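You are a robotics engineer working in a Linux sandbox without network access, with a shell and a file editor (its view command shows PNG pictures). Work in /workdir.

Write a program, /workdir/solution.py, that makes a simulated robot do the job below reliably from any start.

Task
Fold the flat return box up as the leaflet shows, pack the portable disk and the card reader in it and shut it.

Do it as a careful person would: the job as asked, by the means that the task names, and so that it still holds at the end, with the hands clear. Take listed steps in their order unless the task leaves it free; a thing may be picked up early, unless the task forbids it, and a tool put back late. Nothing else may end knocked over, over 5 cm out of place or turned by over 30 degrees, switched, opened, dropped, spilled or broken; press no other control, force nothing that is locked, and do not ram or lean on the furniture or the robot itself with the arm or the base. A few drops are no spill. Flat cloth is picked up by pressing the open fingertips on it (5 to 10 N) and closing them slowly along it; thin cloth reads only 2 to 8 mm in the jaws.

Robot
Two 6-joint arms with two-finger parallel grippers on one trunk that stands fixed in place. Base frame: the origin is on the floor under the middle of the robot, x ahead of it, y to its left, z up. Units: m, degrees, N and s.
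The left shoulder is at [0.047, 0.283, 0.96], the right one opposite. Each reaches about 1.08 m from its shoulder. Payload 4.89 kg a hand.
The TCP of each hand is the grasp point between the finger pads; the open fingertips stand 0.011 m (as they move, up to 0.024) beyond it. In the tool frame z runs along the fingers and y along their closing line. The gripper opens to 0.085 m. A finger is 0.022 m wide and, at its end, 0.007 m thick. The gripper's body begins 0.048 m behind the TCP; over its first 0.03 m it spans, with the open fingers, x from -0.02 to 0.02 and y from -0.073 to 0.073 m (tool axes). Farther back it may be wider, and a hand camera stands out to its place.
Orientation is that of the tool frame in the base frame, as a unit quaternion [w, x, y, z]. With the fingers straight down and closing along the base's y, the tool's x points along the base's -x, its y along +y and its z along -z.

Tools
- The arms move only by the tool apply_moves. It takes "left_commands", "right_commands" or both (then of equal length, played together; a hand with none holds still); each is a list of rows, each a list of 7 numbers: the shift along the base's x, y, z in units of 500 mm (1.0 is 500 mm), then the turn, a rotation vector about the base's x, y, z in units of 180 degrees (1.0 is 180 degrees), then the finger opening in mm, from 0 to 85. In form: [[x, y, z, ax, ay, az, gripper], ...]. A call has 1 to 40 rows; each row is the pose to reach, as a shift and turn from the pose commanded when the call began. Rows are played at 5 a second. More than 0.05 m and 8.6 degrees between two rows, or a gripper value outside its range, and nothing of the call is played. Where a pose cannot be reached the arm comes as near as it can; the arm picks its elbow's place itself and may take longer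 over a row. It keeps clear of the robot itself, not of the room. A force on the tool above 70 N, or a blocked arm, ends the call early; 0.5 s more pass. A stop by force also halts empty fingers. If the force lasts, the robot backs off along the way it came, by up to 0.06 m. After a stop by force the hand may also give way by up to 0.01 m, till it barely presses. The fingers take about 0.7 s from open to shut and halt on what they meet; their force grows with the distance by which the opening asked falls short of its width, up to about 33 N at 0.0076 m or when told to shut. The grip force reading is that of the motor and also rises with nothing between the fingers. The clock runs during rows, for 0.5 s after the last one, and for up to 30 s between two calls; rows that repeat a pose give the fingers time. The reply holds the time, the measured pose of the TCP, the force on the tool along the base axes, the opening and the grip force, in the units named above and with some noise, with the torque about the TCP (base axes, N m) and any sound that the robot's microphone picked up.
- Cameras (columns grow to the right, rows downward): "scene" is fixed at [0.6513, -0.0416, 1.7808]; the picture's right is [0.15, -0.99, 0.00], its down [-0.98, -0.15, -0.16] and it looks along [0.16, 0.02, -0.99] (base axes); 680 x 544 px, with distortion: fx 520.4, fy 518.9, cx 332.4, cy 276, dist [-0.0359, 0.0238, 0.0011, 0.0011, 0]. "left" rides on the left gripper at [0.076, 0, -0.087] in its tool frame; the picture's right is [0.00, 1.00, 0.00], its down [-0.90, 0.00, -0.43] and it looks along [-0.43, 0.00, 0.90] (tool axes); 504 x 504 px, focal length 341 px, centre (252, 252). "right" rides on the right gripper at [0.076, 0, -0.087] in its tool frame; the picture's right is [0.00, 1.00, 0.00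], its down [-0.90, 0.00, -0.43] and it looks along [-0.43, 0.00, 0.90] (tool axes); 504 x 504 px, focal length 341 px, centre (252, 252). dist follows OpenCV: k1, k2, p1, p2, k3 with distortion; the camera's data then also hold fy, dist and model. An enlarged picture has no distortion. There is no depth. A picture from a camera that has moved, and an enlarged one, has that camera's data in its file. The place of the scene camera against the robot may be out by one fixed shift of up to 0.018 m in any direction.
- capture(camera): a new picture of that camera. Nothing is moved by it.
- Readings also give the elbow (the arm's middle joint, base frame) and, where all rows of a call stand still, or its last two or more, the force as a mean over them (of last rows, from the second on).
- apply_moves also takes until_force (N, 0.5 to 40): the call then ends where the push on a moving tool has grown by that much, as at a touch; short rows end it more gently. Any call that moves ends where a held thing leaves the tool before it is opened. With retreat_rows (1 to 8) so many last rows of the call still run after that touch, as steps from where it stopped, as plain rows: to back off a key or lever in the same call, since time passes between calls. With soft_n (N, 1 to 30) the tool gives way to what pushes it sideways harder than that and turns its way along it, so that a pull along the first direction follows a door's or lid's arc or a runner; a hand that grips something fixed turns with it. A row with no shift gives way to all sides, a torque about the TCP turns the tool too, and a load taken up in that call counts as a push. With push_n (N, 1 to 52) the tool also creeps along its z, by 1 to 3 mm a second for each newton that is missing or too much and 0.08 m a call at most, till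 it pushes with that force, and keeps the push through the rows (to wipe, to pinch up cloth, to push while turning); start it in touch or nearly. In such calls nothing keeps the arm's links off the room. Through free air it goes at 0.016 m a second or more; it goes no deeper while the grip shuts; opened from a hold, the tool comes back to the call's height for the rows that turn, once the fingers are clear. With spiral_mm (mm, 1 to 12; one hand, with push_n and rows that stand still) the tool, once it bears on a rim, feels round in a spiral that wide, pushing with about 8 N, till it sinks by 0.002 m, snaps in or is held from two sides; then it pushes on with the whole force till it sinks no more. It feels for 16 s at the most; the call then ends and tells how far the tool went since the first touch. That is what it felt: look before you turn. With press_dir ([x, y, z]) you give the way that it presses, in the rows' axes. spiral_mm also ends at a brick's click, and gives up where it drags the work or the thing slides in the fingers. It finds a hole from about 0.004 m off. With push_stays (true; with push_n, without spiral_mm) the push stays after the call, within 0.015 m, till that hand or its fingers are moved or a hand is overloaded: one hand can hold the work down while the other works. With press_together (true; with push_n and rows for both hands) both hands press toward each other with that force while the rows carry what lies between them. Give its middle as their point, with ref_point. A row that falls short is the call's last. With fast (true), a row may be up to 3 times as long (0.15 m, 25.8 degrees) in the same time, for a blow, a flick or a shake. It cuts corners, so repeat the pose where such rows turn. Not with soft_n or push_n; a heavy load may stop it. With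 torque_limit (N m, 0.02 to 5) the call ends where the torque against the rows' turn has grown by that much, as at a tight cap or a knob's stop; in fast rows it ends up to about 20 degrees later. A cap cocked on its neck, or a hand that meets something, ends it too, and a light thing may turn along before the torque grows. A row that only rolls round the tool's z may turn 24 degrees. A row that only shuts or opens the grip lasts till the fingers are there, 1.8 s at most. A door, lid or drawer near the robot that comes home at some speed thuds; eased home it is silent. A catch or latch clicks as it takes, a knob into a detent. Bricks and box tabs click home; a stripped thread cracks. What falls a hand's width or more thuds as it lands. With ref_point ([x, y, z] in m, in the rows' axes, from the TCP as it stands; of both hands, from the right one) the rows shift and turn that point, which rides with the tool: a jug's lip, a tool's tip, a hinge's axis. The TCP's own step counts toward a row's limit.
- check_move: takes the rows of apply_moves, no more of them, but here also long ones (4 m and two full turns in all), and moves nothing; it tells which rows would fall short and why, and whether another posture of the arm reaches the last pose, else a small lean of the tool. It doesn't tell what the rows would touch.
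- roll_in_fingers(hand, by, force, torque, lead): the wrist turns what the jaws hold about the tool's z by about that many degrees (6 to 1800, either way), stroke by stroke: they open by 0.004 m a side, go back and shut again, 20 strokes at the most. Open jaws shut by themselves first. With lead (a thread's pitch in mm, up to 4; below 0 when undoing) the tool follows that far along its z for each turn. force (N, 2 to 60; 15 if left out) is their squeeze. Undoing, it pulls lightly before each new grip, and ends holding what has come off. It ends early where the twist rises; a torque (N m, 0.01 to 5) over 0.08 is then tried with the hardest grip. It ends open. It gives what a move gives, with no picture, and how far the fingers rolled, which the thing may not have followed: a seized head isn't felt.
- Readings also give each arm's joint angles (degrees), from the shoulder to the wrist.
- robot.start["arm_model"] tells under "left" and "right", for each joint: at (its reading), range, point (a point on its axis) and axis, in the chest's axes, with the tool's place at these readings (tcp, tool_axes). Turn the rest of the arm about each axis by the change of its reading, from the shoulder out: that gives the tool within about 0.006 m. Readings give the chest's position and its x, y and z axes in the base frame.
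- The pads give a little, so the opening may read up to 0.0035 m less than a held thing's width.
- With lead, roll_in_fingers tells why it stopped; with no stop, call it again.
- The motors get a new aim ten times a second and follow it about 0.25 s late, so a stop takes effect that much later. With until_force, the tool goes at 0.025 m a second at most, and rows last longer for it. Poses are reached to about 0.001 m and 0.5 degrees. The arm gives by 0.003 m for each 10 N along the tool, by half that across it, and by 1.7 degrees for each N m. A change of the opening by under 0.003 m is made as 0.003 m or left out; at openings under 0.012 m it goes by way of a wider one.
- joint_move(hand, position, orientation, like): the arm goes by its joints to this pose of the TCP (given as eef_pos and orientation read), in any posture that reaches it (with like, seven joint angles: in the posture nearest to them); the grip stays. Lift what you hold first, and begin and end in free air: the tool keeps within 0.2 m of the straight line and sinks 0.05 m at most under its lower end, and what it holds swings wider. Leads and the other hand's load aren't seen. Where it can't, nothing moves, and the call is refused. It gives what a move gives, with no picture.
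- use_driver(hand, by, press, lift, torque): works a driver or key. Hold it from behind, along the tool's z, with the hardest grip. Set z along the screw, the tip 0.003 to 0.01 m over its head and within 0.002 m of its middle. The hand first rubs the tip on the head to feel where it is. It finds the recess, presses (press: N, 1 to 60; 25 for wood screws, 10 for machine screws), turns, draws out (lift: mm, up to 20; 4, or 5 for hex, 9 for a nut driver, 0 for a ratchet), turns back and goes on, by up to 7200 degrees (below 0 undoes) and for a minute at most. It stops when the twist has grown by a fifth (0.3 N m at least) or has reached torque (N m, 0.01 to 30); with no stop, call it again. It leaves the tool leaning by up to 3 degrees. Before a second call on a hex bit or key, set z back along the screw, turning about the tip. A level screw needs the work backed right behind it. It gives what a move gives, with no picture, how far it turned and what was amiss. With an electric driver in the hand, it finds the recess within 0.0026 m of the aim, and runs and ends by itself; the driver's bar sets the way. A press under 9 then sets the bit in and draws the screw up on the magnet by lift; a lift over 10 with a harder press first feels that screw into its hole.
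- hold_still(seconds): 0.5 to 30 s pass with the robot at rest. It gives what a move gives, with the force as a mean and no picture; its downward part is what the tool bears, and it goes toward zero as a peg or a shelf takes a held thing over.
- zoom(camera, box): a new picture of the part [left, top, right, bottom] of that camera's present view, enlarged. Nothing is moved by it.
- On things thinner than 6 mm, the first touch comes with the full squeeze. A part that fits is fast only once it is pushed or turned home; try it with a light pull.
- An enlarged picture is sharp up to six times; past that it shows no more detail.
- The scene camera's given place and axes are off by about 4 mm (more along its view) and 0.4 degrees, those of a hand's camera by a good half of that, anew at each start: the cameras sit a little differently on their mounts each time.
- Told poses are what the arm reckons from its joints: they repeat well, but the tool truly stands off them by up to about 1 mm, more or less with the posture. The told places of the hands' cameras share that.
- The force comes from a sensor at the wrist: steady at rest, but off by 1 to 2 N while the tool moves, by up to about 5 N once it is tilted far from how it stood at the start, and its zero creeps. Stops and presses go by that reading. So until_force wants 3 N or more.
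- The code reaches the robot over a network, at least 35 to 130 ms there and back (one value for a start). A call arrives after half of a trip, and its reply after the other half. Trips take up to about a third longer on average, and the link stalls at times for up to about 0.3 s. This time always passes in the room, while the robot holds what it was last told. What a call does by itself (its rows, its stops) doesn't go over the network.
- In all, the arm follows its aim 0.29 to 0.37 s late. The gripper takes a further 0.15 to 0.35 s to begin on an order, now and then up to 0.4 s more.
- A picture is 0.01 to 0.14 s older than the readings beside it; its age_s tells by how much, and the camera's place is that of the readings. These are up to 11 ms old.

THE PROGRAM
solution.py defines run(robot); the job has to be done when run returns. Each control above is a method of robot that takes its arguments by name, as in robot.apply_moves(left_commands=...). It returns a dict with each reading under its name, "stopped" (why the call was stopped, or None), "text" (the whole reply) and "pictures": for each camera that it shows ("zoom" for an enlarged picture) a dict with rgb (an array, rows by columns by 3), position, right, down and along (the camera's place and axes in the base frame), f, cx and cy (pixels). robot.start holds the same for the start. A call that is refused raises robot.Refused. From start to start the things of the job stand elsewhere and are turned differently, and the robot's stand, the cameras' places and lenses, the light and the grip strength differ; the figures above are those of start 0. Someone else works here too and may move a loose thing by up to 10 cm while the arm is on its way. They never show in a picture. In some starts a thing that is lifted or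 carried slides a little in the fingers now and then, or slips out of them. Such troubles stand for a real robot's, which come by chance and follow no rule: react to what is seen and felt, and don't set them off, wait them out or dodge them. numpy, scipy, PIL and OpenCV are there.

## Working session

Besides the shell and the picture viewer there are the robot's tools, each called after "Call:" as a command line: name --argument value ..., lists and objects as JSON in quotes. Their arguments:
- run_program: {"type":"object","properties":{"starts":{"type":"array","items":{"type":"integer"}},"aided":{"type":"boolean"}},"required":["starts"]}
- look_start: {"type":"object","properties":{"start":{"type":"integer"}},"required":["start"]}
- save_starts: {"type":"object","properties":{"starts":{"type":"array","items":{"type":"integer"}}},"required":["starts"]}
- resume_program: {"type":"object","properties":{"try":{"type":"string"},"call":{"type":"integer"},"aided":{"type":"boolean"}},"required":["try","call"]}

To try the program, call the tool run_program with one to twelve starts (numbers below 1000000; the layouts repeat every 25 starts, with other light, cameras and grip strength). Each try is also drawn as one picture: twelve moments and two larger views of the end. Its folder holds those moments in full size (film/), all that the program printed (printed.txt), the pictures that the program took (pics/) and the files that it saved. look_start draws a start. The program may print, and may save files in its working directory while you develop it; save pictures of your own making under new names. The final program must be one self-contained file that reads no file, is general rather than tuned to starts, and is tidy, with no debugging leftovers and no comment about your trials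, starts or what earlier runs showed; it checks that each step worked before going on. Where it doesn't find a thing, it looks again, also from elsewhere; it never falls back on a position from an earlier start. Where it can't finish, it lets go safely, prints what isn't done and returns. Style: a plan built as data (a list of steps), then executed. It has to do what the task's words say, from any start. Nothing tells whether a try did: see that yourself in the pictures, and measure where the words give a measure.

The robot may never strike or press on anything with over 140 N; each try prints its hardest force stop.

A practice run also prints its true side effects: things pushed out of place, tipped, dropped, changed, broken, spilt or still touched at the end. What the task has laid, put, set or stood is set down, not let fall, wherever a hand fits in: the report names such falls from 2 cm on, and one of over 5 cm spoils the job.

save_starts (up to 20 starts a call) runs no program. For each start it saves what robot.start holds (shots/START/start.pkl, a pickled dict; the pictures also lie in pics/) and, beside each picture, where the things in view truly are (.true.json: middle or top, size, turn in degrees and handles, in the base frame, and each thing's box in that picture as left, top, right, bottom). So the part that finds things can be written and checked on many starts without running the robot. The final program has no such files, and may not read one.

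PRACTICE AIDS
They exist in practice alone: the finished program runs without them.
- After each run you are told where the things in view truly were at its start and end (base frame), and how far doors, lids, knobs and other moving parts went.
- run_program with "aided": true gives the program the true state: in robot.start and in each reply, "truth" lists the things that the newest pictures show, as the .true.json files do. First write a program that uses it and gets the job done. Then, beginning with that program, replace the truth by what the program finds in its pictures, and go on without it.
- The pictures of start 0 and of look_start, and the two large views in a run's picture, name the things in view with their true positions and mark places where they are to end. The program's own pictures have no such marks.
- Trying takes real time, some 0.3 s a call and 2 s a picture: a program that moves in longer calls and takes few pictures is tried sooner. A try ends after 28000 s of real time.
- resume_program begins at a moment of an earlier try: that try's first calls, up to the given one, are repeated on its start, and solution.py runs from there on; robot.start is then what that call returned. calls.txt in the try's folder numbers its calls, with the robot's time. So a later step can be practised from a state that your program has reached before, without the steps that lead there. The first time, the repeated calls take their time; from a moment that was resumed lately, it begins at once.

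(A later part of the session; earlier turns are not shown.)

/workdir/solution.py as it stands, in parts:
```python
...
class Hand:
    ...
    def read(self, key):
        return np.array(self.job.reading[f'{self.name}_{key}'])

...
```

Call:
resume_program --try "059_start1016" --call 264 --aided true

```text
start 1016: the program ran to its end; ended at 779 s after 79 calls; force stops 0; side effects: none; picture: runs/061_start1016/film.png
truly, at the start (base frame, m): flat return box middle [0.812, 0.09, 0.741], turned 1.0 degrees; portable disk middle [0.843, -0.249, 0.748], turned -138.0 degrees; flat return box inside top [0.812, 0.091, 0.743], turned 1.0 degrees; card reader middle [1.024, -0.328, 0.748], turned -61.0 degrees; flat return box left side middle [0.693, 0.088, 0.741], turned to 0.0 degrees (shut 90.0, open 0.0); flat return box left back ear middle [0.692, 0.191, 0.741], turned to 0.0 degrees (shut 90.0, open 0.0); flat return box left front ear middle [0.695, -0.014, 0.741], turned to -0.0 degrees (shut 90.0, open 0.0); flat return box left lid wing middle [0.702, 0.293, 0.741], turned to 0.0 degrees (shut 90.0, open 0.0); flat return box back wall middle [0.81, 0.193, 0.741], turned to -0.0 degrees (shut 90.0, open 0.0)
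truly, at the end (base frame, m): flat return box middle [0.768, 0.124, 0.741], turned 0.0 degrees; portable disk middle [0.815, 0.128, 0.751], turned -84.0 degrees; flat return box inside top [0.768, 0.126, 0.743], turned 0.0 degrees; card reader middle [0.744, 0.127, 0.751], turned 90.0 degrees; spindle platter middle [0.828, 0.63, 0.745], turned -90.0 degrees; flat return box left back ear middle [0.706, 0.198, 0.768], turned to 89.6 degrees (shut 90.0, open 0.0); flat return box left front ear middle [0.706, 0.051, 0.768], turned to 89.6 degrees (shut 90.0, open 0.0); flat return box wall top middle [0.768, 0.051, 0.795], turned to 88.3 degrees (shut 90.0, open 0.0); flat return box back wall middle [0.769, 0.201, 0.768], turned to 89.5 degrees (shut 90.0, open 0.0); flat return box front wall middle [0.768, 0.047, 0.768], turned to 89.5 degrees (shut 90.0, open 0.0); flat return box inner wall middle [0.768, 0.055, 0.769], turned to 90.9 degrees (shut 90.0, open 0.0); flat return box lid flap middle [0.768, 0.058, 0.773], turned to 89.6 degrees (shut 90.0, open 0.0); flat return box left lid wing middle [0.681, 0.127, 0.774], turned to 88.0 degrees (shut 90.0, open 0.0)
truly, parts that move: flat return box left side turns from 90 (shut) to 0 (open) degrees: 0 at the start, 0 to 89.7 on the way, 89.6 at the end; flat return box left back ear turns from 90 (shut) to 0 (open) degrees: 0 at the start, 0 to 90.1 on the way, 89.6 at the end; flat return box left front ear turns from 90 (shut) to 0 (open) degrees: -0 at the start, -0 to 89.7 on the way, 89.6 at the end; flat return box left lid wing turns from 90 (shut) to 0 (open) degrees: 0 at the start, 0 to 88 on the way, 88 at the end; flat return box back wall turns from 90 (shut) to 0 (open) degrees: -0 at the start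, -0 to 90.5 on the way, 89.5 at the end; flat return box wall top turns from 90 (shut) to 0 (open) degrees: 88.4 at the start, 88.3 to 88.4 on the way, 88.3 at the end; flat return box inner wall turns from 90 (shut) to 0 (open) degrees: 90.8 at the start, 90.8 to 90.9 on the way, 90.9 at the end; flat return box front wall turns from 90 (shut) to 0 (open) degrees: 89.5 at the start, 89.5 to 90.1 on the way, 89.5 at the end
r [ -0.1 -39.9  92.8] [-0.9 -3.2  2.7] 40.4 bw 89.0 lid 66.5 lf 95.5
r [ -0.2 -38.6  89.4] [-0.8 -3.4  2. ] 40.8 bw 89.2 lid 67.5 lf 100.2
r [ -0.1 -38.1  87.1] [-1.5 -4.1  2.6] 40.8 bw 88.7 lid 68.9 lf 101.5
r [  0.2 -37.6  83.9] [-2.4 -4.9  2.6] 40.8 bw 88.4 lid 70.6 lf 102.9
r [  0.1 -39.1  81.1] [-1.9 -4.3  3.3] 40.8 bw 88.5 lid 72.2 lf 102.2
r [  0.4 -39.8  78.7] [-2.4 -4.1  3. ] 40.8 bw 88.7 lid 73.2 lf 101.9
r [  0.2 -41.1  75.1] [ 0.3 -3.8  2.8] 40.8 bw 89.0 lid 74.8 lf 100.3
r [ -0.1 -42.   73.1] [-1.1 -2.7  2.4] 41.2 bw 89.3 lid 75.6 lf 99.3
r [  0.2 -43.5  71.3] [-0.9 -0.7  1.3] 41.2 bw 90.1 lid 75.8 lf 97.9
r [ -0.  -44.8  69.6] [-0.9 -0.3  2. ] 40.4 bw 90.5 lid 76.6 lf 98.0
r [ -0.4 -46.4  68.1] [-0.4  0.4  2.4] 40.0 bw 89.8 lid 79.1 lf 96.8
r [  0.5 -48.5  66.3] [-0.6 -0.7  2.2] 40.0 bw 89.5 lid 81.5 lf 95.7
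r [ -0.8 -49.6  64.4] [ 0.2 -0.8  2.2] 40.0 bw 89.1 lid 84.1 lf 94.1
r [ -0.5 -49.8  56.3] [-0.3 -0.4  2.5] 40.0 bw 89.5 lid 90.4 lf 89.7
l [ -0.3 120.5 109.9] [-0.7 -0.1 -2.7] 0.0 bw 89.5 lid 90.4 lf 89.6
r [ -0.4 -49.7  85.5] [-0.3 -0.   0.6] 40.0 bw 89.5 lid 90.4 lf 89.6
l [-87.2 300.5 229.9] [-0.   0.1 -0.9] 0.0 bw 89.5 lid 90.4 lf 89.6
r [  -0.2 -110.5  190.5] [-0.5 -0.2  0. ] 0.0 bw 89.5 lid 90.4 lf 89.6
18 shut the box [337] 772s room 43 err [-1.   1.2  0.4] | bw 90 fw 90 iw 91 lbe 90 lfe 90 llw 88 ls 90 lid 90 lf 90 rlw 88 rs 89 wt 88
l [-207.4  374.5  229.9] [ 0.   0.5 -1.1] 0.0 bw 89.5 lid 90.4 lf 89.6
r [-207.1 -386.3  230.7] [-0.2  0.   0.8] 0.0 bw 89.5 lf 89.6
Done.
```

```bash
cd /workdir && python3 build.py final && wc -l solution.py && awk 'length>100' solution.py | wc -l && cat build.py && sed -n 1,330p solution.py
```

```text
1570 solution.py
0
"""build.py [final] [from=RUN:STEP] [last=N] [loud=0] [stop=0] [extra=file]"""
import sys,glob,pickle,base64
o=dict(a.split('=') if '=' in a else (a,1) for a in sys.argv[1:])
src=''.join(open(f).read() for f in sorted(glob.glob('src/*.py')))
if 'final' not in o:
    import json
    STARTS={}
    for n in range(25):
        t=[t for f in glob.glob(f'shots/{n}/pics/*.true.json') for t in json.load(open(f))['things'] if t['name']=='flat return box'][0]
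        STARTS[n]=[1000*t['centre'][0],1000*t['centre'][1],t['yaw']]
    state=model=''; first=call=0
    if 'from' in o:
        r,first=o['from'].split(':'); first=int(first); d=glob.glob(f'runs/{r}*')[0]
        call,st=pickle.load(open(d+'/states.pkl','rb'))[first]
        state=base64.b64encode(st).decode(); model=base64.b64encode(open(d+'/model.pkl','rb').read()).decode()
        print('resume',d,'call',call)
    src+=f"\nSTATE={state!r}\nMODEL={model!r}\nCALL0={call}\nFIRST={int(o.get('first',first))}\nLAST={o.get('last')}\nLOUD={o.get('loud',1)}\nSTOP={o.get('stop',1)}\nKEEP={o.get('keep',1)}\nEXTRA=None\nVAR={{}}\nTRACE={{}}\nSPLIT=99\nONLY={eval('['+o.get('only','')+']')}\nSTARTS={STARTS}\n"+open('dev.py').read()
    if 'extra' in o: src+=open(o['extra']).read()
compile(src,'solution.py','exec'); open('solution.py','w').write(src)
"""Folds the flat return box, packs the portable disk and the card reader in it, and shuts it.

Lengths are in millimetres and angles in degrees.  The box's own frame has its origin under the
middle of the base, y toward the lid and z up.  A hand's place is that of its closed fingertips.
"""
from collections import namedtuple
from itertools import product
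from operator import itemgetter

import cv2
import numpy as np
from scipy.spatial.transform import Rotation

X, Y, UP = np.eye(3)
first = itemgetter(0)


class Trouble(Exception):
    """A step did not have the effect that it should have had."""


def require(holds, trouble):
    if not holds:
        raise Trouble(trouble)


def vec(*parts):
    return np.array(parts, float)


def turn(axis, angle):
    return cv2.Rodrigues(np.radians(angle) * np.asarray(axis, float))[0]


def turn_of(matrix):
    """The rotation vector of a matrix, in degrees."""
    return np.degrees(Rotation.from_matrix(matrix).as_rotvec())


def heading(angle):
    return vec(np.cos(np.radians(angle)), np.sin(np.radians(angle)), 0)


def slope(angle):
    """A direction in the y-z plane, counted from the y axis upward."""
    return np.roll(heading(angle), 1)


def bearing(way):
    return np.degrees(np.arctan2(way[1], way[0]))


def wrap(angle, period=360):
    return (angle + period / 2) % period - period / 2


def between(start, end, count):
    """So many even steps from start to end, the start left out."""
    return np.linspace(start, end, count + 1)[1:]


def through(states, count):
    """So many even steps from each of these states to the next."""
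    return np.vstack([between(start, end, count) for start, end in zip(states, states[1:])])


# ---------------------------------------------------------------------------------- the things

CARD = 3.0   # thickness of the board
RIM = 56.0   # height of the walls
BEVEL = 2.5  # rounding of the items' edges
Panel = namedtuple('Panel', 'parent hinge out outline')


def band(*rows):
    """The outline that has these half widths at these values of y."""
    return [(x, y) for x, y in rows] + [(-x, y) for x, y in rows[::-1]]


def blank_panels():
    """Each panel as it lies flat: its parent, a point of its crease, the way out, its outline."""
    panels = {
        'base': Panel(None, None, None, band((91.5, -76.5), (91.5, 76.5))),
        'front wall': Panel('base', (0, -76.5), -Y, band((92.5, -76.5), (92.5, -129.7))),
        'ridge': Panel('front wall', (0, -129.7), -Y, band((91, -129.7), (91, -136.3))),
        'inner wall': Panel('ridge', (0, -136.3), -Y, band((89, -136.3), (86, -188.2))),
        'back wall': Panel('base', (0, 76.5), Y, band((92, 76.5), (92, 129.4))),
        'lid': Panel('back wall', (0, 129.4), Y, band((88, 129.4), (88, 274))),
        'flap': Panel('lid', (0, 272.5), Y, band((82.5, 272.5), (71, 319))),
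    }
    side = [(91.5, -74.3), (145, -74.3), (145, 74.3), (91.5, 74.3)]
    ear = [(95, 73.2), (143, 73.2), (143, 114), (133, 133), (95, 133)]
    wing = [(87, 136.5), (97, 139), (106, 144), (115, 154), (124, 168), (132.6, 186),
            (132.6, 250), (87, 266)]
    for sx, name in ((-1, 'left'), (1, 'right')):
        panels[f'{name} side'] = Panel('base', (91.5 * sx, 0), sx * X, np.multiply(side, (sx, 1)))
        panels[f'{name} wing'] = Panel('lid', (87 * sx, 200), sx * X, np.multiply(wing, (sx, 1)))
        for sy, end in ((-1, 'front'), (1, 'back')):
            panels[f'{name} {end} ear'] = Panel(f'{name} side', (120 * sx, 73.2 * sy), sy * Y,
                                                np.multiply(ear, (sx, sy)))
    return panels


class Thing:
    """Convex plates joined by creases, lying at pose = (x, y, yaw) on a floor of some height."""

    def __init__(self, name, colour, panels, thickness):
        self.name, self.colour, self.panels, self.thickness = name, colour, panels, thickness
        self.pose = None
        self.floor = 0.0
        self.angles = {part: 0.0 for part, panel in panels.items() if panel.parent}
        self.flat = {part: np.array([(x, y, z) for z in (0, thickness) for x, y in panel.outline])
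                     for part, panel in panels.items()}

    @property
    def axes(self):
        return turn(UP, self.pose[2])

    def at(self, *point):
        """A point of the thing's own frame in the base frame."""
        return vec(*self.pose[:2], self.floor) + self.axes @ np.ravel(point)

    def local(self, points):
        return (points - self.at(0, 0, 0)) @ self.axes

    def plates(self, pose=None, floor=None, angles=()):
        """The corners of each plate in the base frame, for the present state or a varied one."""
        pose = self.pose if pose is None else pose
        angles = {**self.angles, **dict(angles)}
        frames = {None: (turn(UP, pose[2]), vec(*pose[:2], self.floor if floor is None else floor))}
        for part, panel in self.panels.items():
            axes, origin = frames[panel.parent]
            if angles.get(part):
                hinge = vec(*panel.hinge, CARD / 2)
                bent = axes @ turn((panel.out[1], -panel.out[0], 0), angles[part])
                axes, origin = bent, origin + (axes - bent) @ hinge
            frames[part] = axes, origin
        return {part: self.flat[part] @ axes.T + origin
                for part, (axes, origin) in frames.items() if part}


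class Item(Thing):
    """A block, long in its own x.  Once it is packed, `place` is its foot in the box's frame."""

    def __init__(self, name, colour, length, width, height):
        outline = band((length / 2, -width / 2), (length / 2, width / 2))
        super().__init__(name, colour, {'body': Panel(None, None, None, outline)}, height)
        self.flat['body'][:, 2] = np.clip(self.flat['body'][:, 2], BEVEL, height - BEVEL)
        self.half, self.width, self.place = vec(length, width) / 2, width, None

    def outline(self, shift=0):
        """Points all over the item's foot, in the base frame."""
        points = np.array(list(product(np.linspace(-1, 1, 5), (-1, 0, 1), [0]))) * (*self.half, 0)
        return points @ self.axes.T + self.at(0, 0, 0) + shift


def keeps_off(thing, half, points):
    """How far these points keep from a rectangle round the middle of a thing."""
    return (np.abs(thing.local(points)[..., :2]) - half).max(-1).min()


# -------------------------------------------------------------------------------------- vision

GRID = 3.0
GRID_X = np.arange(450, 1200, GRID)
GRID_Y = np.arange(-560, 720, GRID)
MOUNT_DOUBT = {'scene': vec(12, 12, 12, 0.4, 0.4, 0.4), 'left': vec(2, 2, 3, 0.3, 0.3, 0.3),
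               'right': vec(2, 2, 3, 0.3, 0.3, 0.3)}
Fit = namedtuple('Fit', 'share doubt')


class View:
    """A picture sorted into colours.  `mounts` holds each camera's error: a shift and a turn."""

    def __init__(self, camera, picture, mounts):
        self.camera, self.mounts = camera, mounts
        self.position = 1000 * np.array(picture['position'])
        self.axes = np.column_stack([picture[key] for key in ('right', 'down', 'along')])
        self.focal = vec(picture['f'], picture.get('fy', picture['f']))
        self.centre = vec(picture['cx'], picture['cy']) - 0.5
        self.dist = picture.get('dist')
        rgb = cv2.GaussianBlur(np.float32(picture['rgb']), (0, 0), 0.7) + 6
        red, green, blue = np.moveaxis(rgb, 2, 0)
        self.shape = green.shape

        # Tints are taken against the table's, which cancels the camera's colour cast.
        warm, navy, usual = np.log(red / blue), np.log(blue / green), (-0.46, 0.17)
        for spread in (0.25, 0.15, 0.1):
            near = (np.hypot(warm - usual[0], 2 * (navy - usual[1])) < spread) & (green > 70)
            if near.mean() > 0.02:
                usual = np.median(warm[near]), np.median(navy[near])
        warm, navy = warm - usual[0], navy - usual[1]
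        light = np.median(green[near]) if near.any() else 130
        self.colours = {
            'table': (abs(warm) < 0.22) & (abs(navy) < 0.11) & (green > 0.35 * light),
            'card': (warm > 0.68) & (warm < 1.6) & (green > 0.2 * light),
            'white': (warm > 0.25) & (warm < 0.68) & (green > 0.55 * light),
            'navy': (navy > 0.12) & (warm < 0),
        }
        self.colours['no card'] = self.colours['table'] | ((warm > 1.7) & (red > 0.5 * light))
        # Each of these passes through zero where a thing of that colour borders on the table.
        self.borders = {'card': warm - 0.42, 'white': warm - 0.25, 'navy': navy - 0.12}

    def eye(self, mount=None):
        mount = self.mounts[self.camera] if mount is None else mount
        return self.position + self.axes @ mount[:3], self.axes @ turn(mount[3:], 1)

    def project(self, points, mount=None):
        position, axes = self.eye(mount)
        rays = (points - position) @ axes
        flat = rays[..., :2] / np.maximum(rays[..., 2:], 5)
        if self.dist is not None:
            k1, k2, p1, p2, k3 = self.dist
            x, y = flat[..., 0], flat[..., 1]
            r = np.minimum(x * x + y * y, 1.5)
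            gain = 1 + r * (k1 + r * (k2 + r * k3))
            flat = np.stack([x * gain + 2 * p1 * x * y + p2 * (r + 2 * x * x),
                             y * gain + 2 * p2 * x * y + p1 * (r + 2 * y * y)], -1)
        return flat * self.focal + self.centre

    def cover(self, plates):
        """The pixels that these plates hide."""
        mask = np.zeros(self.shape, np.uint8)
        for corners in plates.values():
            fill_hull(mask, self.project(corners))
        return mask

    def from_above(self, image, height):
        """An image of this view as it lies on the grid at a height."""
        grid = np.stack(np.broadcast_arrays(GRID_X[:, None], GRID_Y[None, :], height), -1)
        return sample(image, self.project(grid))


def fill_hull(mask, points):
    hull = cv2.convexHull(np.float32(np.clip(points, -8000, 8000)))
    cv2.fillConvexPoly(mask, np.int32(np.round(hull * 16)), 1, cv2.LINE_8, 4)


def sample(image, pixels):
    return cv2.remap(np.float32(image), np.float32(pixels), None, cv2.INTER_LINEAR)


def mean_under(image, mask):
    """The mean of an image under a mask, for each place of the mask."""
    return cv2.filter2D(image, -1, np.float32(mask / mask.sum()), borderType=cv2.BORDER_CONSTANT)


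def search(view, thing, yaws):
    """Looks for a thing's outline all over the table; gives a score of up to 1 and the pose."""
    height = thing.floor + thing.thickness / 2
    main = view.colours[thing.colour]
    # The navy disk carries a white label, and an item may lie in the box as well as on the table.
    own = main | (view.colours['white'] & (thing.colour == 'navy'))
    ground = view.colours['table'] | (view.colours['card'] & (thing.colour != 'card'))
    main, own, ground = (view.from_above(mask, height) for mask in (main, own, ground))
    if thing.colour == 'card':
        own -= ground
    eye, along = view.eye()[0], view.axes[:, 2]
    middle = (eye + along * (height - eye[2]) / along[2])[:2]
    half = int((max(np.abs(flat).max() for flat in thing.flat.values()) * 1.15 + 25) / GRID)
    best = 0.0, None
    for yaw in yaws:
        inside = np.zeros((2 * half + 1,) * 2, np.uint8)
        for corners in thing.plates(vec(*middle, yaw)).values():
            shadow = eye + (corners - eye) * ((eye[2] - height) / (eye[2] - corners[:, 2:]))
            fill_hull(inside, (shadow[:, 1::-1] - middle[::-1]) / GRID + half)
        ring = cv2.dilate(inside, np.ones((9, 9), np.uint8)) - inside
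        within, around = mean_under(own, inside), mean_under(ground, ring)
        score = 0.6 * within + 0.4 * around if thing.colour == 'card' else within * around
        if thing.colour == 'navy':
            score *= np.minimum(1, mean_under(main, inside) / 0.2)
        i, j = np.unravel_index(score.argmax(), score.shape)
        if score[i, j] > best[0]:
            best = score[i, j], vec(GRID_X[i], GRID_Y[j], yaw)
    return best


def find_edges(view, thing, plates, parts, reach):
    """Pairs points of the model's outline with the border seen within `reach` mm of each.

    Gives the points as weights on the plates' corners, the border's pixels and normals, and the
    number of points that are in plain view.
    """
    corners = np.vstack(list(plates.values()))
    weights, start = [], 0
    for part, plate in plates.items():
        if part in parts:
            hull = start + cv2.convexHull(np.float32(view.project(plate)), returnPoints=False)[:, 0]
            for i, j in zip(hull, np.roll(hull, -1)):
                count = int(np.linalg.norm(corners[j] - corners[i]) / 4)
                weights += [(i, j, (k + 0.5) / count) for k in range(1, count - 1)]
        start += len(plate)
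    i, j, t = np.transpose(weights)
    blend = np.zeros((len(t), len(corners)))
    blend[np.arange(len(t)), i.astype(int)], blend[np.arange(len(t)), j.astype(int)] = 1 - t, t
    points = blend @ corners
    pixels = view.project(points)
    along = view.project(points + 0.01 * (corners[j.astype(int)] - corners[i.astype(int)])) - pixels
    along /= np.maximum(np.linalg.norm(along, axis=1, keepdims=True), 1e-9)
    normals = along[:, ::-1] * (1, -1)
    scale = view.focal[0] / np.linalg.norm(points - view.position, axis=1)

    def profile(image, offsets):
        return sample(image, pixels[:, None] + normals[:, None] * np.asarray(offsets)[..., None])

    free = ((profile(view.cover(plates), [2, 4, 7]).max(1) < 0.1)
            & (pixels > 4).all(1) & (pixels < np.subtract(view.shape[::-1], 5)).all(1))
    offsets = np.arange(-(int(reach * scale.max()) + 5), int(reach * scale.max()) + 6)
    border, own, table = (profile(image, offsets) for image in (
        view.borders[thing.colour], view.colours[thing.colour], view.colours['table']))
    k = np.arange(4, len(offsets) - 4)
    crossing = ((border[:, k] > 0) & (border[:, k + 1] <= 0)
                & (own[:, k - 1] + own[:, k - 2] + own[:, k - 3] + own[:, k - 4] > 1.5)
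                & (table[:, k + 2] + table[:, k + 3] + table[:, k + 4] > 2))
    place = offsets[k] + border[:, k] / np.maximum(border[:, k] - border[:, k + 1], 1e-6)
    place = np.where(crossing, place, 1e4)
    place = place[np.arange(len(place)), np.abs(place).argmin(1)]
    found = free & (np.abs(place) < reach * scale + 1)
    zero = len(offsets) // 2
    plain = found | (free & (table[:, zero - 4] + own[:, zero - 4] > 0.5)
                     & (table[:, zero + 4] + own[:, zero + 4] > 0.5))
    return blend[found], (pixels + normals * place[:, None])[found], normals[found], plain.sum()


def fit(views, thing, parts=None, reach=10, doubt=(20, 20, 8), floor=0, hinges=(), calibrate=False):
    """Moves the model onto the outline seen in these views.

    The pose is fitted within `doubt`, and if asked also the floor's height, the angles of some
    creases and the cameras' mounts.  Gives the share of the outline that then matches, and the
    doubt that is left in the pose.
```

```bash
cd /workdir && tail -c 200 src/a_model.py | cat -A | tail -5; head -c 200 src/b_vision.py | cat -A | head -4; python3 - <<'E'
import re
s=open('solution.py').read()
for m in re.finditer(r'\n{4,}',s): print(s[:m.start()].count('\n')+1)
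E
sed -n 330,760p solution.py
```

```text
$
def keeps_off(thing, half, points):$
    """How far these points keep from a rectangle round the middle of a thing."""$
    return (np.abs(thing.local(points)[..., :2]) - half).max(-1).min()$
$
$
# -------------------------------------------------------------------------------------- vision$
$
GRID = 3.0$
635
    doubt that is left in the pose.
    """
    cameras = sorted({view.camera for view in views}) if calibrate else []
    mounts = views[0].mounts
    state = np.concatenate([thing.pose, [thing.floor], [thing.angles[hinge] for hinge in hinges]]
                           + [mounts[camera] for camera in cameras])
    spread = np.concatenate([doubt, [floor + 1e-3], [15.0] * len(hinges)]
                            + [MOUNT_DOUBT[camera] for camera in cameras])
    own = 4 + len(hinges)
    prior = np.concatenate([state[:own], np.zeros(6 * len(cameras))])
    # Misses count in pixels, but from close by in steps of 0.8 mm.
    units = [max(1, 0.8 * view.focal[0] / np.linalg.norm(thing.at(0, 0, 0) - view.position))
             for view in views]

    def misses(state):
        plates = thing.plates(state[:3], state[3], zip(hinges, state[4:own]))
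        corners = np.vstack(list(plates.values()))
        varied = dict(zip(cameras, state[own:].reshape(-1, 6)))
        return np.concatenate([
            np.sum((view.project(blend @ corners, varied.get(view.camera)) - pixels) * normals, 1)
            / unit for view, unit, (blend, pixels, normals, _) in zip(views, units, edges)])

    for span in (reach, reach, 0.6 * reach, 0.4 * reach, 4, 3, 2.5):
        plates = thing.plates()
        edges = [find_edges(view, thing, plates, parts or plates, max(span, 2.5)) for view in views]
        miss = misses(state)
        if len(miss) < 12:
            return Fit(0.0, np.array(doubt, float))
        slopes = np.column_stack([(misses(state + nudge) - miss) / 0.05
                                  for nudge in 0.05 * np.eye(len(state))])
        step = np.zeros(len(state))
        for _ in range(4):
            weight = 0.25 / (1 + ((miss + slopes @ step) / (0.3 * span)) ** 2) ** 2
            stiffness = slopes.T @ (slopes * weight[:, None]) + np.diag(spread ** -2.0)
            pull = (prior - state) / spread ** 2 - slopes.T @ (weight * miss)
            step = np.linalg.solve(stiffness, pull)
        state = state + step
        thing.pose, thing.floor = state[:3], state[3]
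        thing.angles.update(zip(hinges, state[4:own]))
        mounts.update(zip(cameras, state[own:].reshape(-1, 6)))
    return Fit((np.abs(misses(state)) < 2).sum() / sum(edge[3] for edge in edges),
               np.sqrt(np.diag(np.linalg.inv(stiffness))[:3]))


def fitting_angles(views, thing, hinge, angles):
    """The least and the greatest of these angles of a crease at which the outline is as seen."""
    votes = [view.colours['card'].astype(np.int8) - view.colours['no card'] for view in views]
    scores = np.array([sum(vote[view.cover(thing.plates(angles={hinge: angle})) > 0].sum()
                           for view, vote in zip(views, votes)) for angle in angles])
    good = np.asarray(angles)[scores >= scores.max() - 30 - 0.03 * np.ptp(scores)]
    return good.min(), good.max()


def table_corner(views, height):
    """The x of the table's edge that faces the robot, and the y of its right edge."""
    table = np.max([view.from_above(view.colours['table'], height) for view in views], 0)
    corner = []
    for grid, counts in ((GRID_X, table.sum(1)), (GRID_Y, table.sum(0))):
        rise = [counts[i:i + 8].min() - counts[i - 8:i].max() for i in range(8, len(grid) * 2 // 5)]
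        corner.append(grid[8 + int(np.argmax(rise))])
    return np.array(corner)

# ------------------------------------------------------------------------------------ the hands

TIP = 24.0  # from the TCP to the closed fingertips
DOWN = np.diag([-1.0, 1.0, -1.0])
# Corners of both shut pads and of one finger, from the tip and in the tool's axes.
PAD = vec(*product((-11, 11), (-6.5, 6.5), [0]))
FINGER = vec(*product((-11, 11), (0, 6.5), [0]), (-7, 12, -6), (7, 12, -6))
Pose = namedtuple('Pose', 'tip axes grip')


def posture(toward=0, tilt=0, roll=0):
    """Fingers down, rolled about the upright, with the wrist leaning toward a heading."""
    return turn(heading(toward + 90), tilt) @ turn(UP, roll) @ DOWN


def shortening(grip):
    """How far the fingertips draw back as the jaws open."""
    return 54.6 - 55 * np.sqrt(1 - (grip / 110 - 0.12) ** 2)


def bulge(axes, way):
    """How far the shut fingers stand out from their tip along a direction."""
    return max((FINGER * (1, side, 1) @ axes.T @ way).max() for side in (1, -1))


def touching(point, normal, axes):
    """Where the tip is when the foremost corner of the shut pads lies on this point of a face."""
    corners = PAD @ axes.T
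    depths = corners @ normal
    return point - corners[depths < depths.min() + 0.5].mean(0)


def moved(pose, shift):
    return pose._replace(tip=pose.tip + shift)


def raised(pose, by):
    return moved(pose, by * UP)


class Arm:
    """The chain of an arm's six moving joints, to tell beforehand what it reaches and nears."""

    JOINTS = [0, 1, 3, 4, 5, 6]

    def __init__(self, model, chest):
        self.rest = np.array(model['at'])[self.JOINTS]
        self.limits = np.array(model['range'])[self.JOINTS].T
        self.points = 1000 * (np.array(model['point'])[self.JOINTS] + chest)
        self.spins = np.array(model['axis'])[self.JOINTS]
        self.axes = np.array(model['tool_axes']).T
        self.tip = 1000 * (np.array(model['tcp']) + chest) + TIP * self.axes[:, 2]

    def forward(self, joints):
        axes, shift, points, spins = np.eye(3), np.zeros(3), [], []
        for point, spin, angle in zip(self.points, self.spins, joints - self.rest):
            points.append(axes @ point + shift)
            spins.append(axes @ spin)
            axes = axes @ turn(spin, angle)
            shift = points[-1] - axes @ point
        return axes @ self.tip + shift, axes @ self.axes, np.array(points), np.array(spins)

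    def roll_near(self, pose):
        """The roll of a pose, in the turn of the wrist that the joint's range allows."""
        lean = lean_of(pose.axes)
        roll = bearing((turn(lean, -1) @ pose.axes @ DOWN)[:, 0])
        facing = bearing(pose.tip - 266 * pose.axes[:, 2] - self.points[0])
        return facing + wrap(roll - facing)

    def solve(self, pose, joints=None):
        """The joint angles for a pose, with room to spare at each joint, or None."""
        if np.linalg.norm((pose.tip - 266 * pose.axes[:, 2] - self.points[0])[:2]) > 960:
            return None
        if joints is None:
            joints = self.rest.copy()
            facing = bearing(pose.tip - self.points[0])
            joints[0] += (facing - bearing(self.tip - self.points[0])) * self.spins[0][2]
            joints[5] = (self.roll_near(pose) - facing) * self.spins[5][2]
        for _ in range(30):
            tip, axes, points, spins = self.forward(joints)
            miss = np.r_[pose.tip - tip, 5 * turn_of(pose.axes @ axes.T)]
            if np.linalg.norm(miss) < 0.5:
                return joints
            slopes = np.vstack([np.radians(np.cross(spins, tip - points).T), 5 * spins.T])
            step = slopes.T @ np.linalg.solve(slopes @ slopes.T + 0.01 * np.eye(6), miss)
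            joints = np.clip(joints + step * min(1, 25 / np.abs(step).max()),
                             self.limits[0] + 6, self.limits[1] - 6)
        return None

    def balls(self, joints):
        """Middles and radii of balls that wrap the forearm, the wrist and the hand."""
        tip, axes, points, _ = self.forward(joints)

        def tool(*point):
            return tip + axes @ point

        rods = [(points[2], points[3], 45), (points[3], points[4], 50),
                (points[4], tool(0, 0, -266), 50), (tool(0, 0, -290), tool(0, 0, -130), 44),
                (tool(-45, 0, -120), tool(85, 0, -122), 20),
                (tool(0, -48, -90), tool(0, 48, -90), 20), (tool(0, 0, -12), tool(0, 0, -60), 16)]
        return (np.vstack([np.linspace(a, b, 8) for a, b, _ in rods]),
                np.repeat([radius for _, _, radius in rods], 8))


def lean_of(axes):
    """The turn about a level axis that takes the fingers from straight down to where they point."""
    way = np.cross(-UP, axes[:, 2])
    size = np.linalg.norm(way)
    return way * np.degrees(np.arctan2(size, -axes[2, 2])) / max(size, 1e-9)


def room_between(balls, others):
    (middles, radii), (other_middles, other_radii) = balls, others
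    distances = np.linalg.norm(middles[:, None] - other_middles, axis=2)
    return (distances - radii[:, None] - other_radii).min()


class Hand:
    """Moves one hand through poses, and keeps what was last read and last commanded."""

    def __init__(self, job, name):
        self.job, self.name, self.other = job, name, None
        self.arm = Arm(job.reading['arm_model'][name], np.array(job.reading['chest position']))
        self.aim = Pose(self.tip, self.axes, min(self.gap, 85))
        self.pressing = False
        self.headroom = 0

    def read(self, key):
        return np.array(self.job.reading[f'{self.name}_{key}'])

    @property
    def axes(self):
        return Rotation.from_quat(np.roll(self.read('orientation'), -1)).as_matrix()

    @property
    def tip(self):
        return 1000 * self.read('eef_pos') + TIP * self.axes[:, 2]

    @property
    def gap(self):
        return 1000 * float(self.read('finger_gap'))

    @property
    def holds(self):
        return self.gap > self.aim.grip + 1.5

    @property
    def force(self):
        steady = f'{self.name}_mean force' in self.job.reading
        return self.read('mean force' if steady else 'contact_force')

    @property
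    def joints(self):
        return self.read('joint angles')[Arm.JOINTS]

    def settle(self):
        """Counts the next move from where the hand really is."""
        self.aim = Pose(self.tip, self.axes, self.aim.grip)

    def rows(self, stops, step):
        """Short steps through the stops; the wrist rolls the way that its range allows."""
        rows, last = [], self.aim
        for stop in stops:
            start, end = (np.r_[pose.tip, lean_of(pose.axes), self.arm.roll_near(pose)]
                          for pose in (last, stop))
            change = end - start
            count = max(np.linalg.norm(change[:3]) / step, np.linalg.norm(change[3:]) / 7.5, 1)
            for part in between(start, end, int(np.ceil(count - 1e-6))):
                rows.append(Pose(part[:3], turn(part[3:6], 1) @ posture(roll=part[6]), stop.grip))
            last = stop
        return rows

    def keep_apart(self, rows):
        """Refuses rows that would bring this arm against the other one."""
        others, joints = self.other.arm.balls(self.other.joints), self.joints
        allowed = min(-5, room_between(self.arm.balls(joints), others) - 3)
        for row in rows[::-2][::-1]:
            found = self.arm.solve(row, joints)
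            joints = joints if found is None else found
            require(room_between(self.arm.balls(joints), others) > allowed, 'the arms would meet')

    def go(self, *stops, step=40, rest=0, carrying=False, **options):
        """Moves through the stops and rests for some rows; tells if a touch ended the move."""
        rows = self.rows(stops, step)
        self.keep_apart(rows)
        rows += rows[-1:] * rest
        self.pressing = 'push_stays' in options
        while rows:
            played, rows = rows[:40], rows[40:]
            tcp = self.aim.tip - TIP * self.aim.axes[:, 2]
            commands = [[*((row.tip - TIP * row.axes[:, 2] - tcp) / 500).tolist(),
                         *(turn_of(row.axes @ self.aim.axes.T) / 180).tolist(), float(row.grip)]
                        for row in played]
            stopped = self.job.move(**{f'{self.name}_commands': commands}, **options)
            self.aim = played[-1]
            if stopped or 'push_n' in options:
                self.settle()
            if stopped and 'as much as was asked' in stopped:
                return True
            if stopped:
                # Card that slides off the fingers ends a call too; the rest is then played.
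                require('left the tool' in stopped and not carrying, stopped)
                done = np.argmin([np.linalg.norm(row.tip - self.tip) for row in played])
                rows = (played[done + 1:] or played[-1:]) + rows
        return False

    def set_jaws(self, grip, rest=2):
        self.go(self.aim._replace(grip=grip), rest=rest)

    def ease_off(self, by=45):
        """Ends a press; the hand's aim lies deeper than the hand until it is clear."""
        self.settle()
        if self.pressing:
            self.go(raised(self.aim, by), rest=1)
            self.settle()

    def above(self, pose, height):
        """The pose raised to a height over the table, and drawn in if the arm needs that."""
        pose = raised(pose, max(0, self.job.table + height - pose.tip[2]))
        inward = heading(bearing(self.arm.points[0] - pose.tip))
        nearer = (moved(pose, by * inward) for by in range(0, 80, 10))
        return next((each for each in nearer if self.arm.solve(each) is not None), pose)

    def rise(self, height):
        """Ends any press, and gives the pose above the hand at this height."""
        self.ease_off()
        return self.above(self.aim, height)

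    def travel(self, goal, height=110, rest=1):
        """Goes up, across at a height over the table and down to the goal."""
        height = max(height, self.headroom)
        self.go(self.rise(height), self.above(goal, height), goal, rest=rest)
        require(np.linalg.norm(self.tip - goal.tip) < 8, f'the {self.name} hand fell short')

    def touch(self, depth, force=3, **options):
        """Sinks gently until it bears on something; tells whether it did within that depth."""
        self.settle()
        step = 1.5 if depth < 12 else 3
        return self.go(raised(self.aim, -depth), step=step, until_force=force, **options)

    def press(self, force):
        """Presses down, and keeps pressing while the other hand works."""
        self.go(self.aim, rest=12, push_n=force, push_stays=True, press_dir=[0, 0, -1])
        require(self.force[2] > 0.4 * force, f'the {self.name} hand found nothing to press on')



# -------------------------------------------------------------------------------------- the job

USUAL_TABLE = 740.0
FOLDING_Y, PACKING_Y = 225.0, 122.0
LOOK_HEIGHT = 190.0
RESTS = {'left': (560, 500), 'right': (560, -260)}
ALL_YAWS, HALF_YAWS = range(-180, 180, 6), range(-90, 90, 5)
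# Which hand pins the box, where and how; and where the other hand looks from meanwhile.
Hold = namedtuple('Hold', 'hand spot axes eye height', defaults=[CARD])


class Job:
    """What is known of the room and the things, and the ways to learn more."""

    def __init__(self, robot):
        self.robot, self.reading = robot, robot.start
        self.left, self.right = Hand(self, 'left'), Hand(self, 'right')
        self.left.other, self.right.other = self.right, self.left
        self.mounts = None
        self.box = Thing('box', 'card', blank_panels(), CARD)
        self.items = {item.name: item for item in (Item('portable disk', 'navy', 96, 52, 16),
                                                   Item('card reader', 'white', 80, 44, 17))}
        self.loose = set()
        self.corner = None
        self.work_pose = None
        self.clicks = 0

    @property
    def table(self):
        return self.box.floor

    def move(self, **arguments):
        """Plays rows and counts the clicks heard; tells why the move was stopped, if it was."""
        self.reading = self.robot.apply_moves(**arguments)
        self.clicks += str(self.reading.get('heard', '')).count('click')
        return self.reading['stopped']

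    def view(self, camera):
        return View(camera, self.robot.capture(camera=camera)['pictures'][camera], self.mounts)

    def pose(self, point, axes, grip=0):
        """A hand's pose, given in the box's frame."""
        return Pose(self.box.at(point), self.box.axes @ axes, grip)

    def park(self, hand):
        place = vec(*RESTS[hand.name], self.table + 230)
        if np.linalg.norm(hand.tip - place) > 20:
            hand.travel(Pose(place, posture(), 0), 230, rest=0)

    def make_way(self, hand):
        """Takes a hand out to its own side of the box."""
        side = 1 if hand is self.left else -1
        place = vec(min(hand.tip[0], 680), np.clip(self.box.pose[1] + 300 * side, -260, 540),
                    self.table + max(LOOK_HEIGHT, hand.headroom))
        if hand.pressing or side * (hand.tip[1] - place[1]) < -10:
            hand.travel(Pose(place, posture(), 0), 150, rest=0)

    def view_from(self, hand, spot, height=LOOK_HEIGHT, roll=0):
        """A picture with the fingers above a spot, or as near to that as the arm gets."""
        shoulder = hand.arm.points[0][:2]
        way = spot[:2] - shoulder
        spot = shoulder + way * min(1, 850 / np.linalg.norm(way))
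        place = vec(*spot, self.table + max(height, hand.headroom))
        hand.travel(Pose(place, posture(roll=roll), 0), min(height, 170))
        return self.view(hand.name)

    def view_down(self, spot):
        """A picture by the right hand, which leans so that its camera looks straight down."""
        hand, axes = self.right, posture(-125, 25, -125)
        shoulder = hand.arm.points[0][:2]
        way = spot[:2] + 60 * heading(-125)[:2] - shoulder
        spot = shoulder + way * min(1, 950 / np.linalg.norm(way))
        place = vec(spot[0], max(spot[1], self.corner[1]), self.table + 150)
        hand.travel(Pose(place, axes, 0), 130)
        return self.view(hand.name)

    def match_box(self, views, reach=10):
        """Fits the box's pose and loose creases to these views; a poor match changes nothing."""
        box = self.box
        before = box.pose, dict(box.angles)
        result = fit(views, box, [part for part in box.panels if not part.endswith('ear')], reach,
                     doubt=(reach, reach, reach / 3), hinges=sorted(self.loose))
        if result.share > 0.65 and (result.doubt < (2, 2, 0.7)).all():
            return True
        box.pose, box.angles = before
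        return False

    def view_box(self, hand, eye):
        return [self.view_from(hand, self.box.at(*eye, 0))]

    def look(self, hand, eye):
        """Measures the box from above a point of it; searches for it if it is not there."""
        box = self.box
        for nearer in (1, 0.7, 0.4, 0):
            views = self.view_box(hand, np.multiply(eye, nearer))
            if self.match_box(views):
                return views
            views.append(self.view('scene'))
            if self.match_box(views):
                return views
            if not self.match_box(views, 20):
                yaws = box.pose[2] + np.arange(-48, 49, 4)
                score, pose = max((search(view, box, yaws) for view in views), key=first)
                if score > 0.45:
                    box.pose = pose
                for hinge in [part for part in box.panels if part in self.loose]:
                    self.measure(views, hinge)
                self.match_box(views, 20)
        raise Trouble('the box is not to be seen')

    def measure(self, views, hinge, low=0, high=130):
        """The range of angles that a crease may have, going by the outline."""
        least, most = fitting_angles(views, self.box, hinge, np.arange(low, high, 2.0))
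        self.box.angles[hinge] = np.clip(self.box.angles[hinge], least, most)
        return least, most

    def in_place(self, slack):
        """Whether the box lies where it is to be worked, once such a place has been chosen."""
        if self.work_pose is None:
            return True
        return (np.abs(wrap(self.box.pose - self.work_pose)) < (slack, slack, slack / 4)).all()
```

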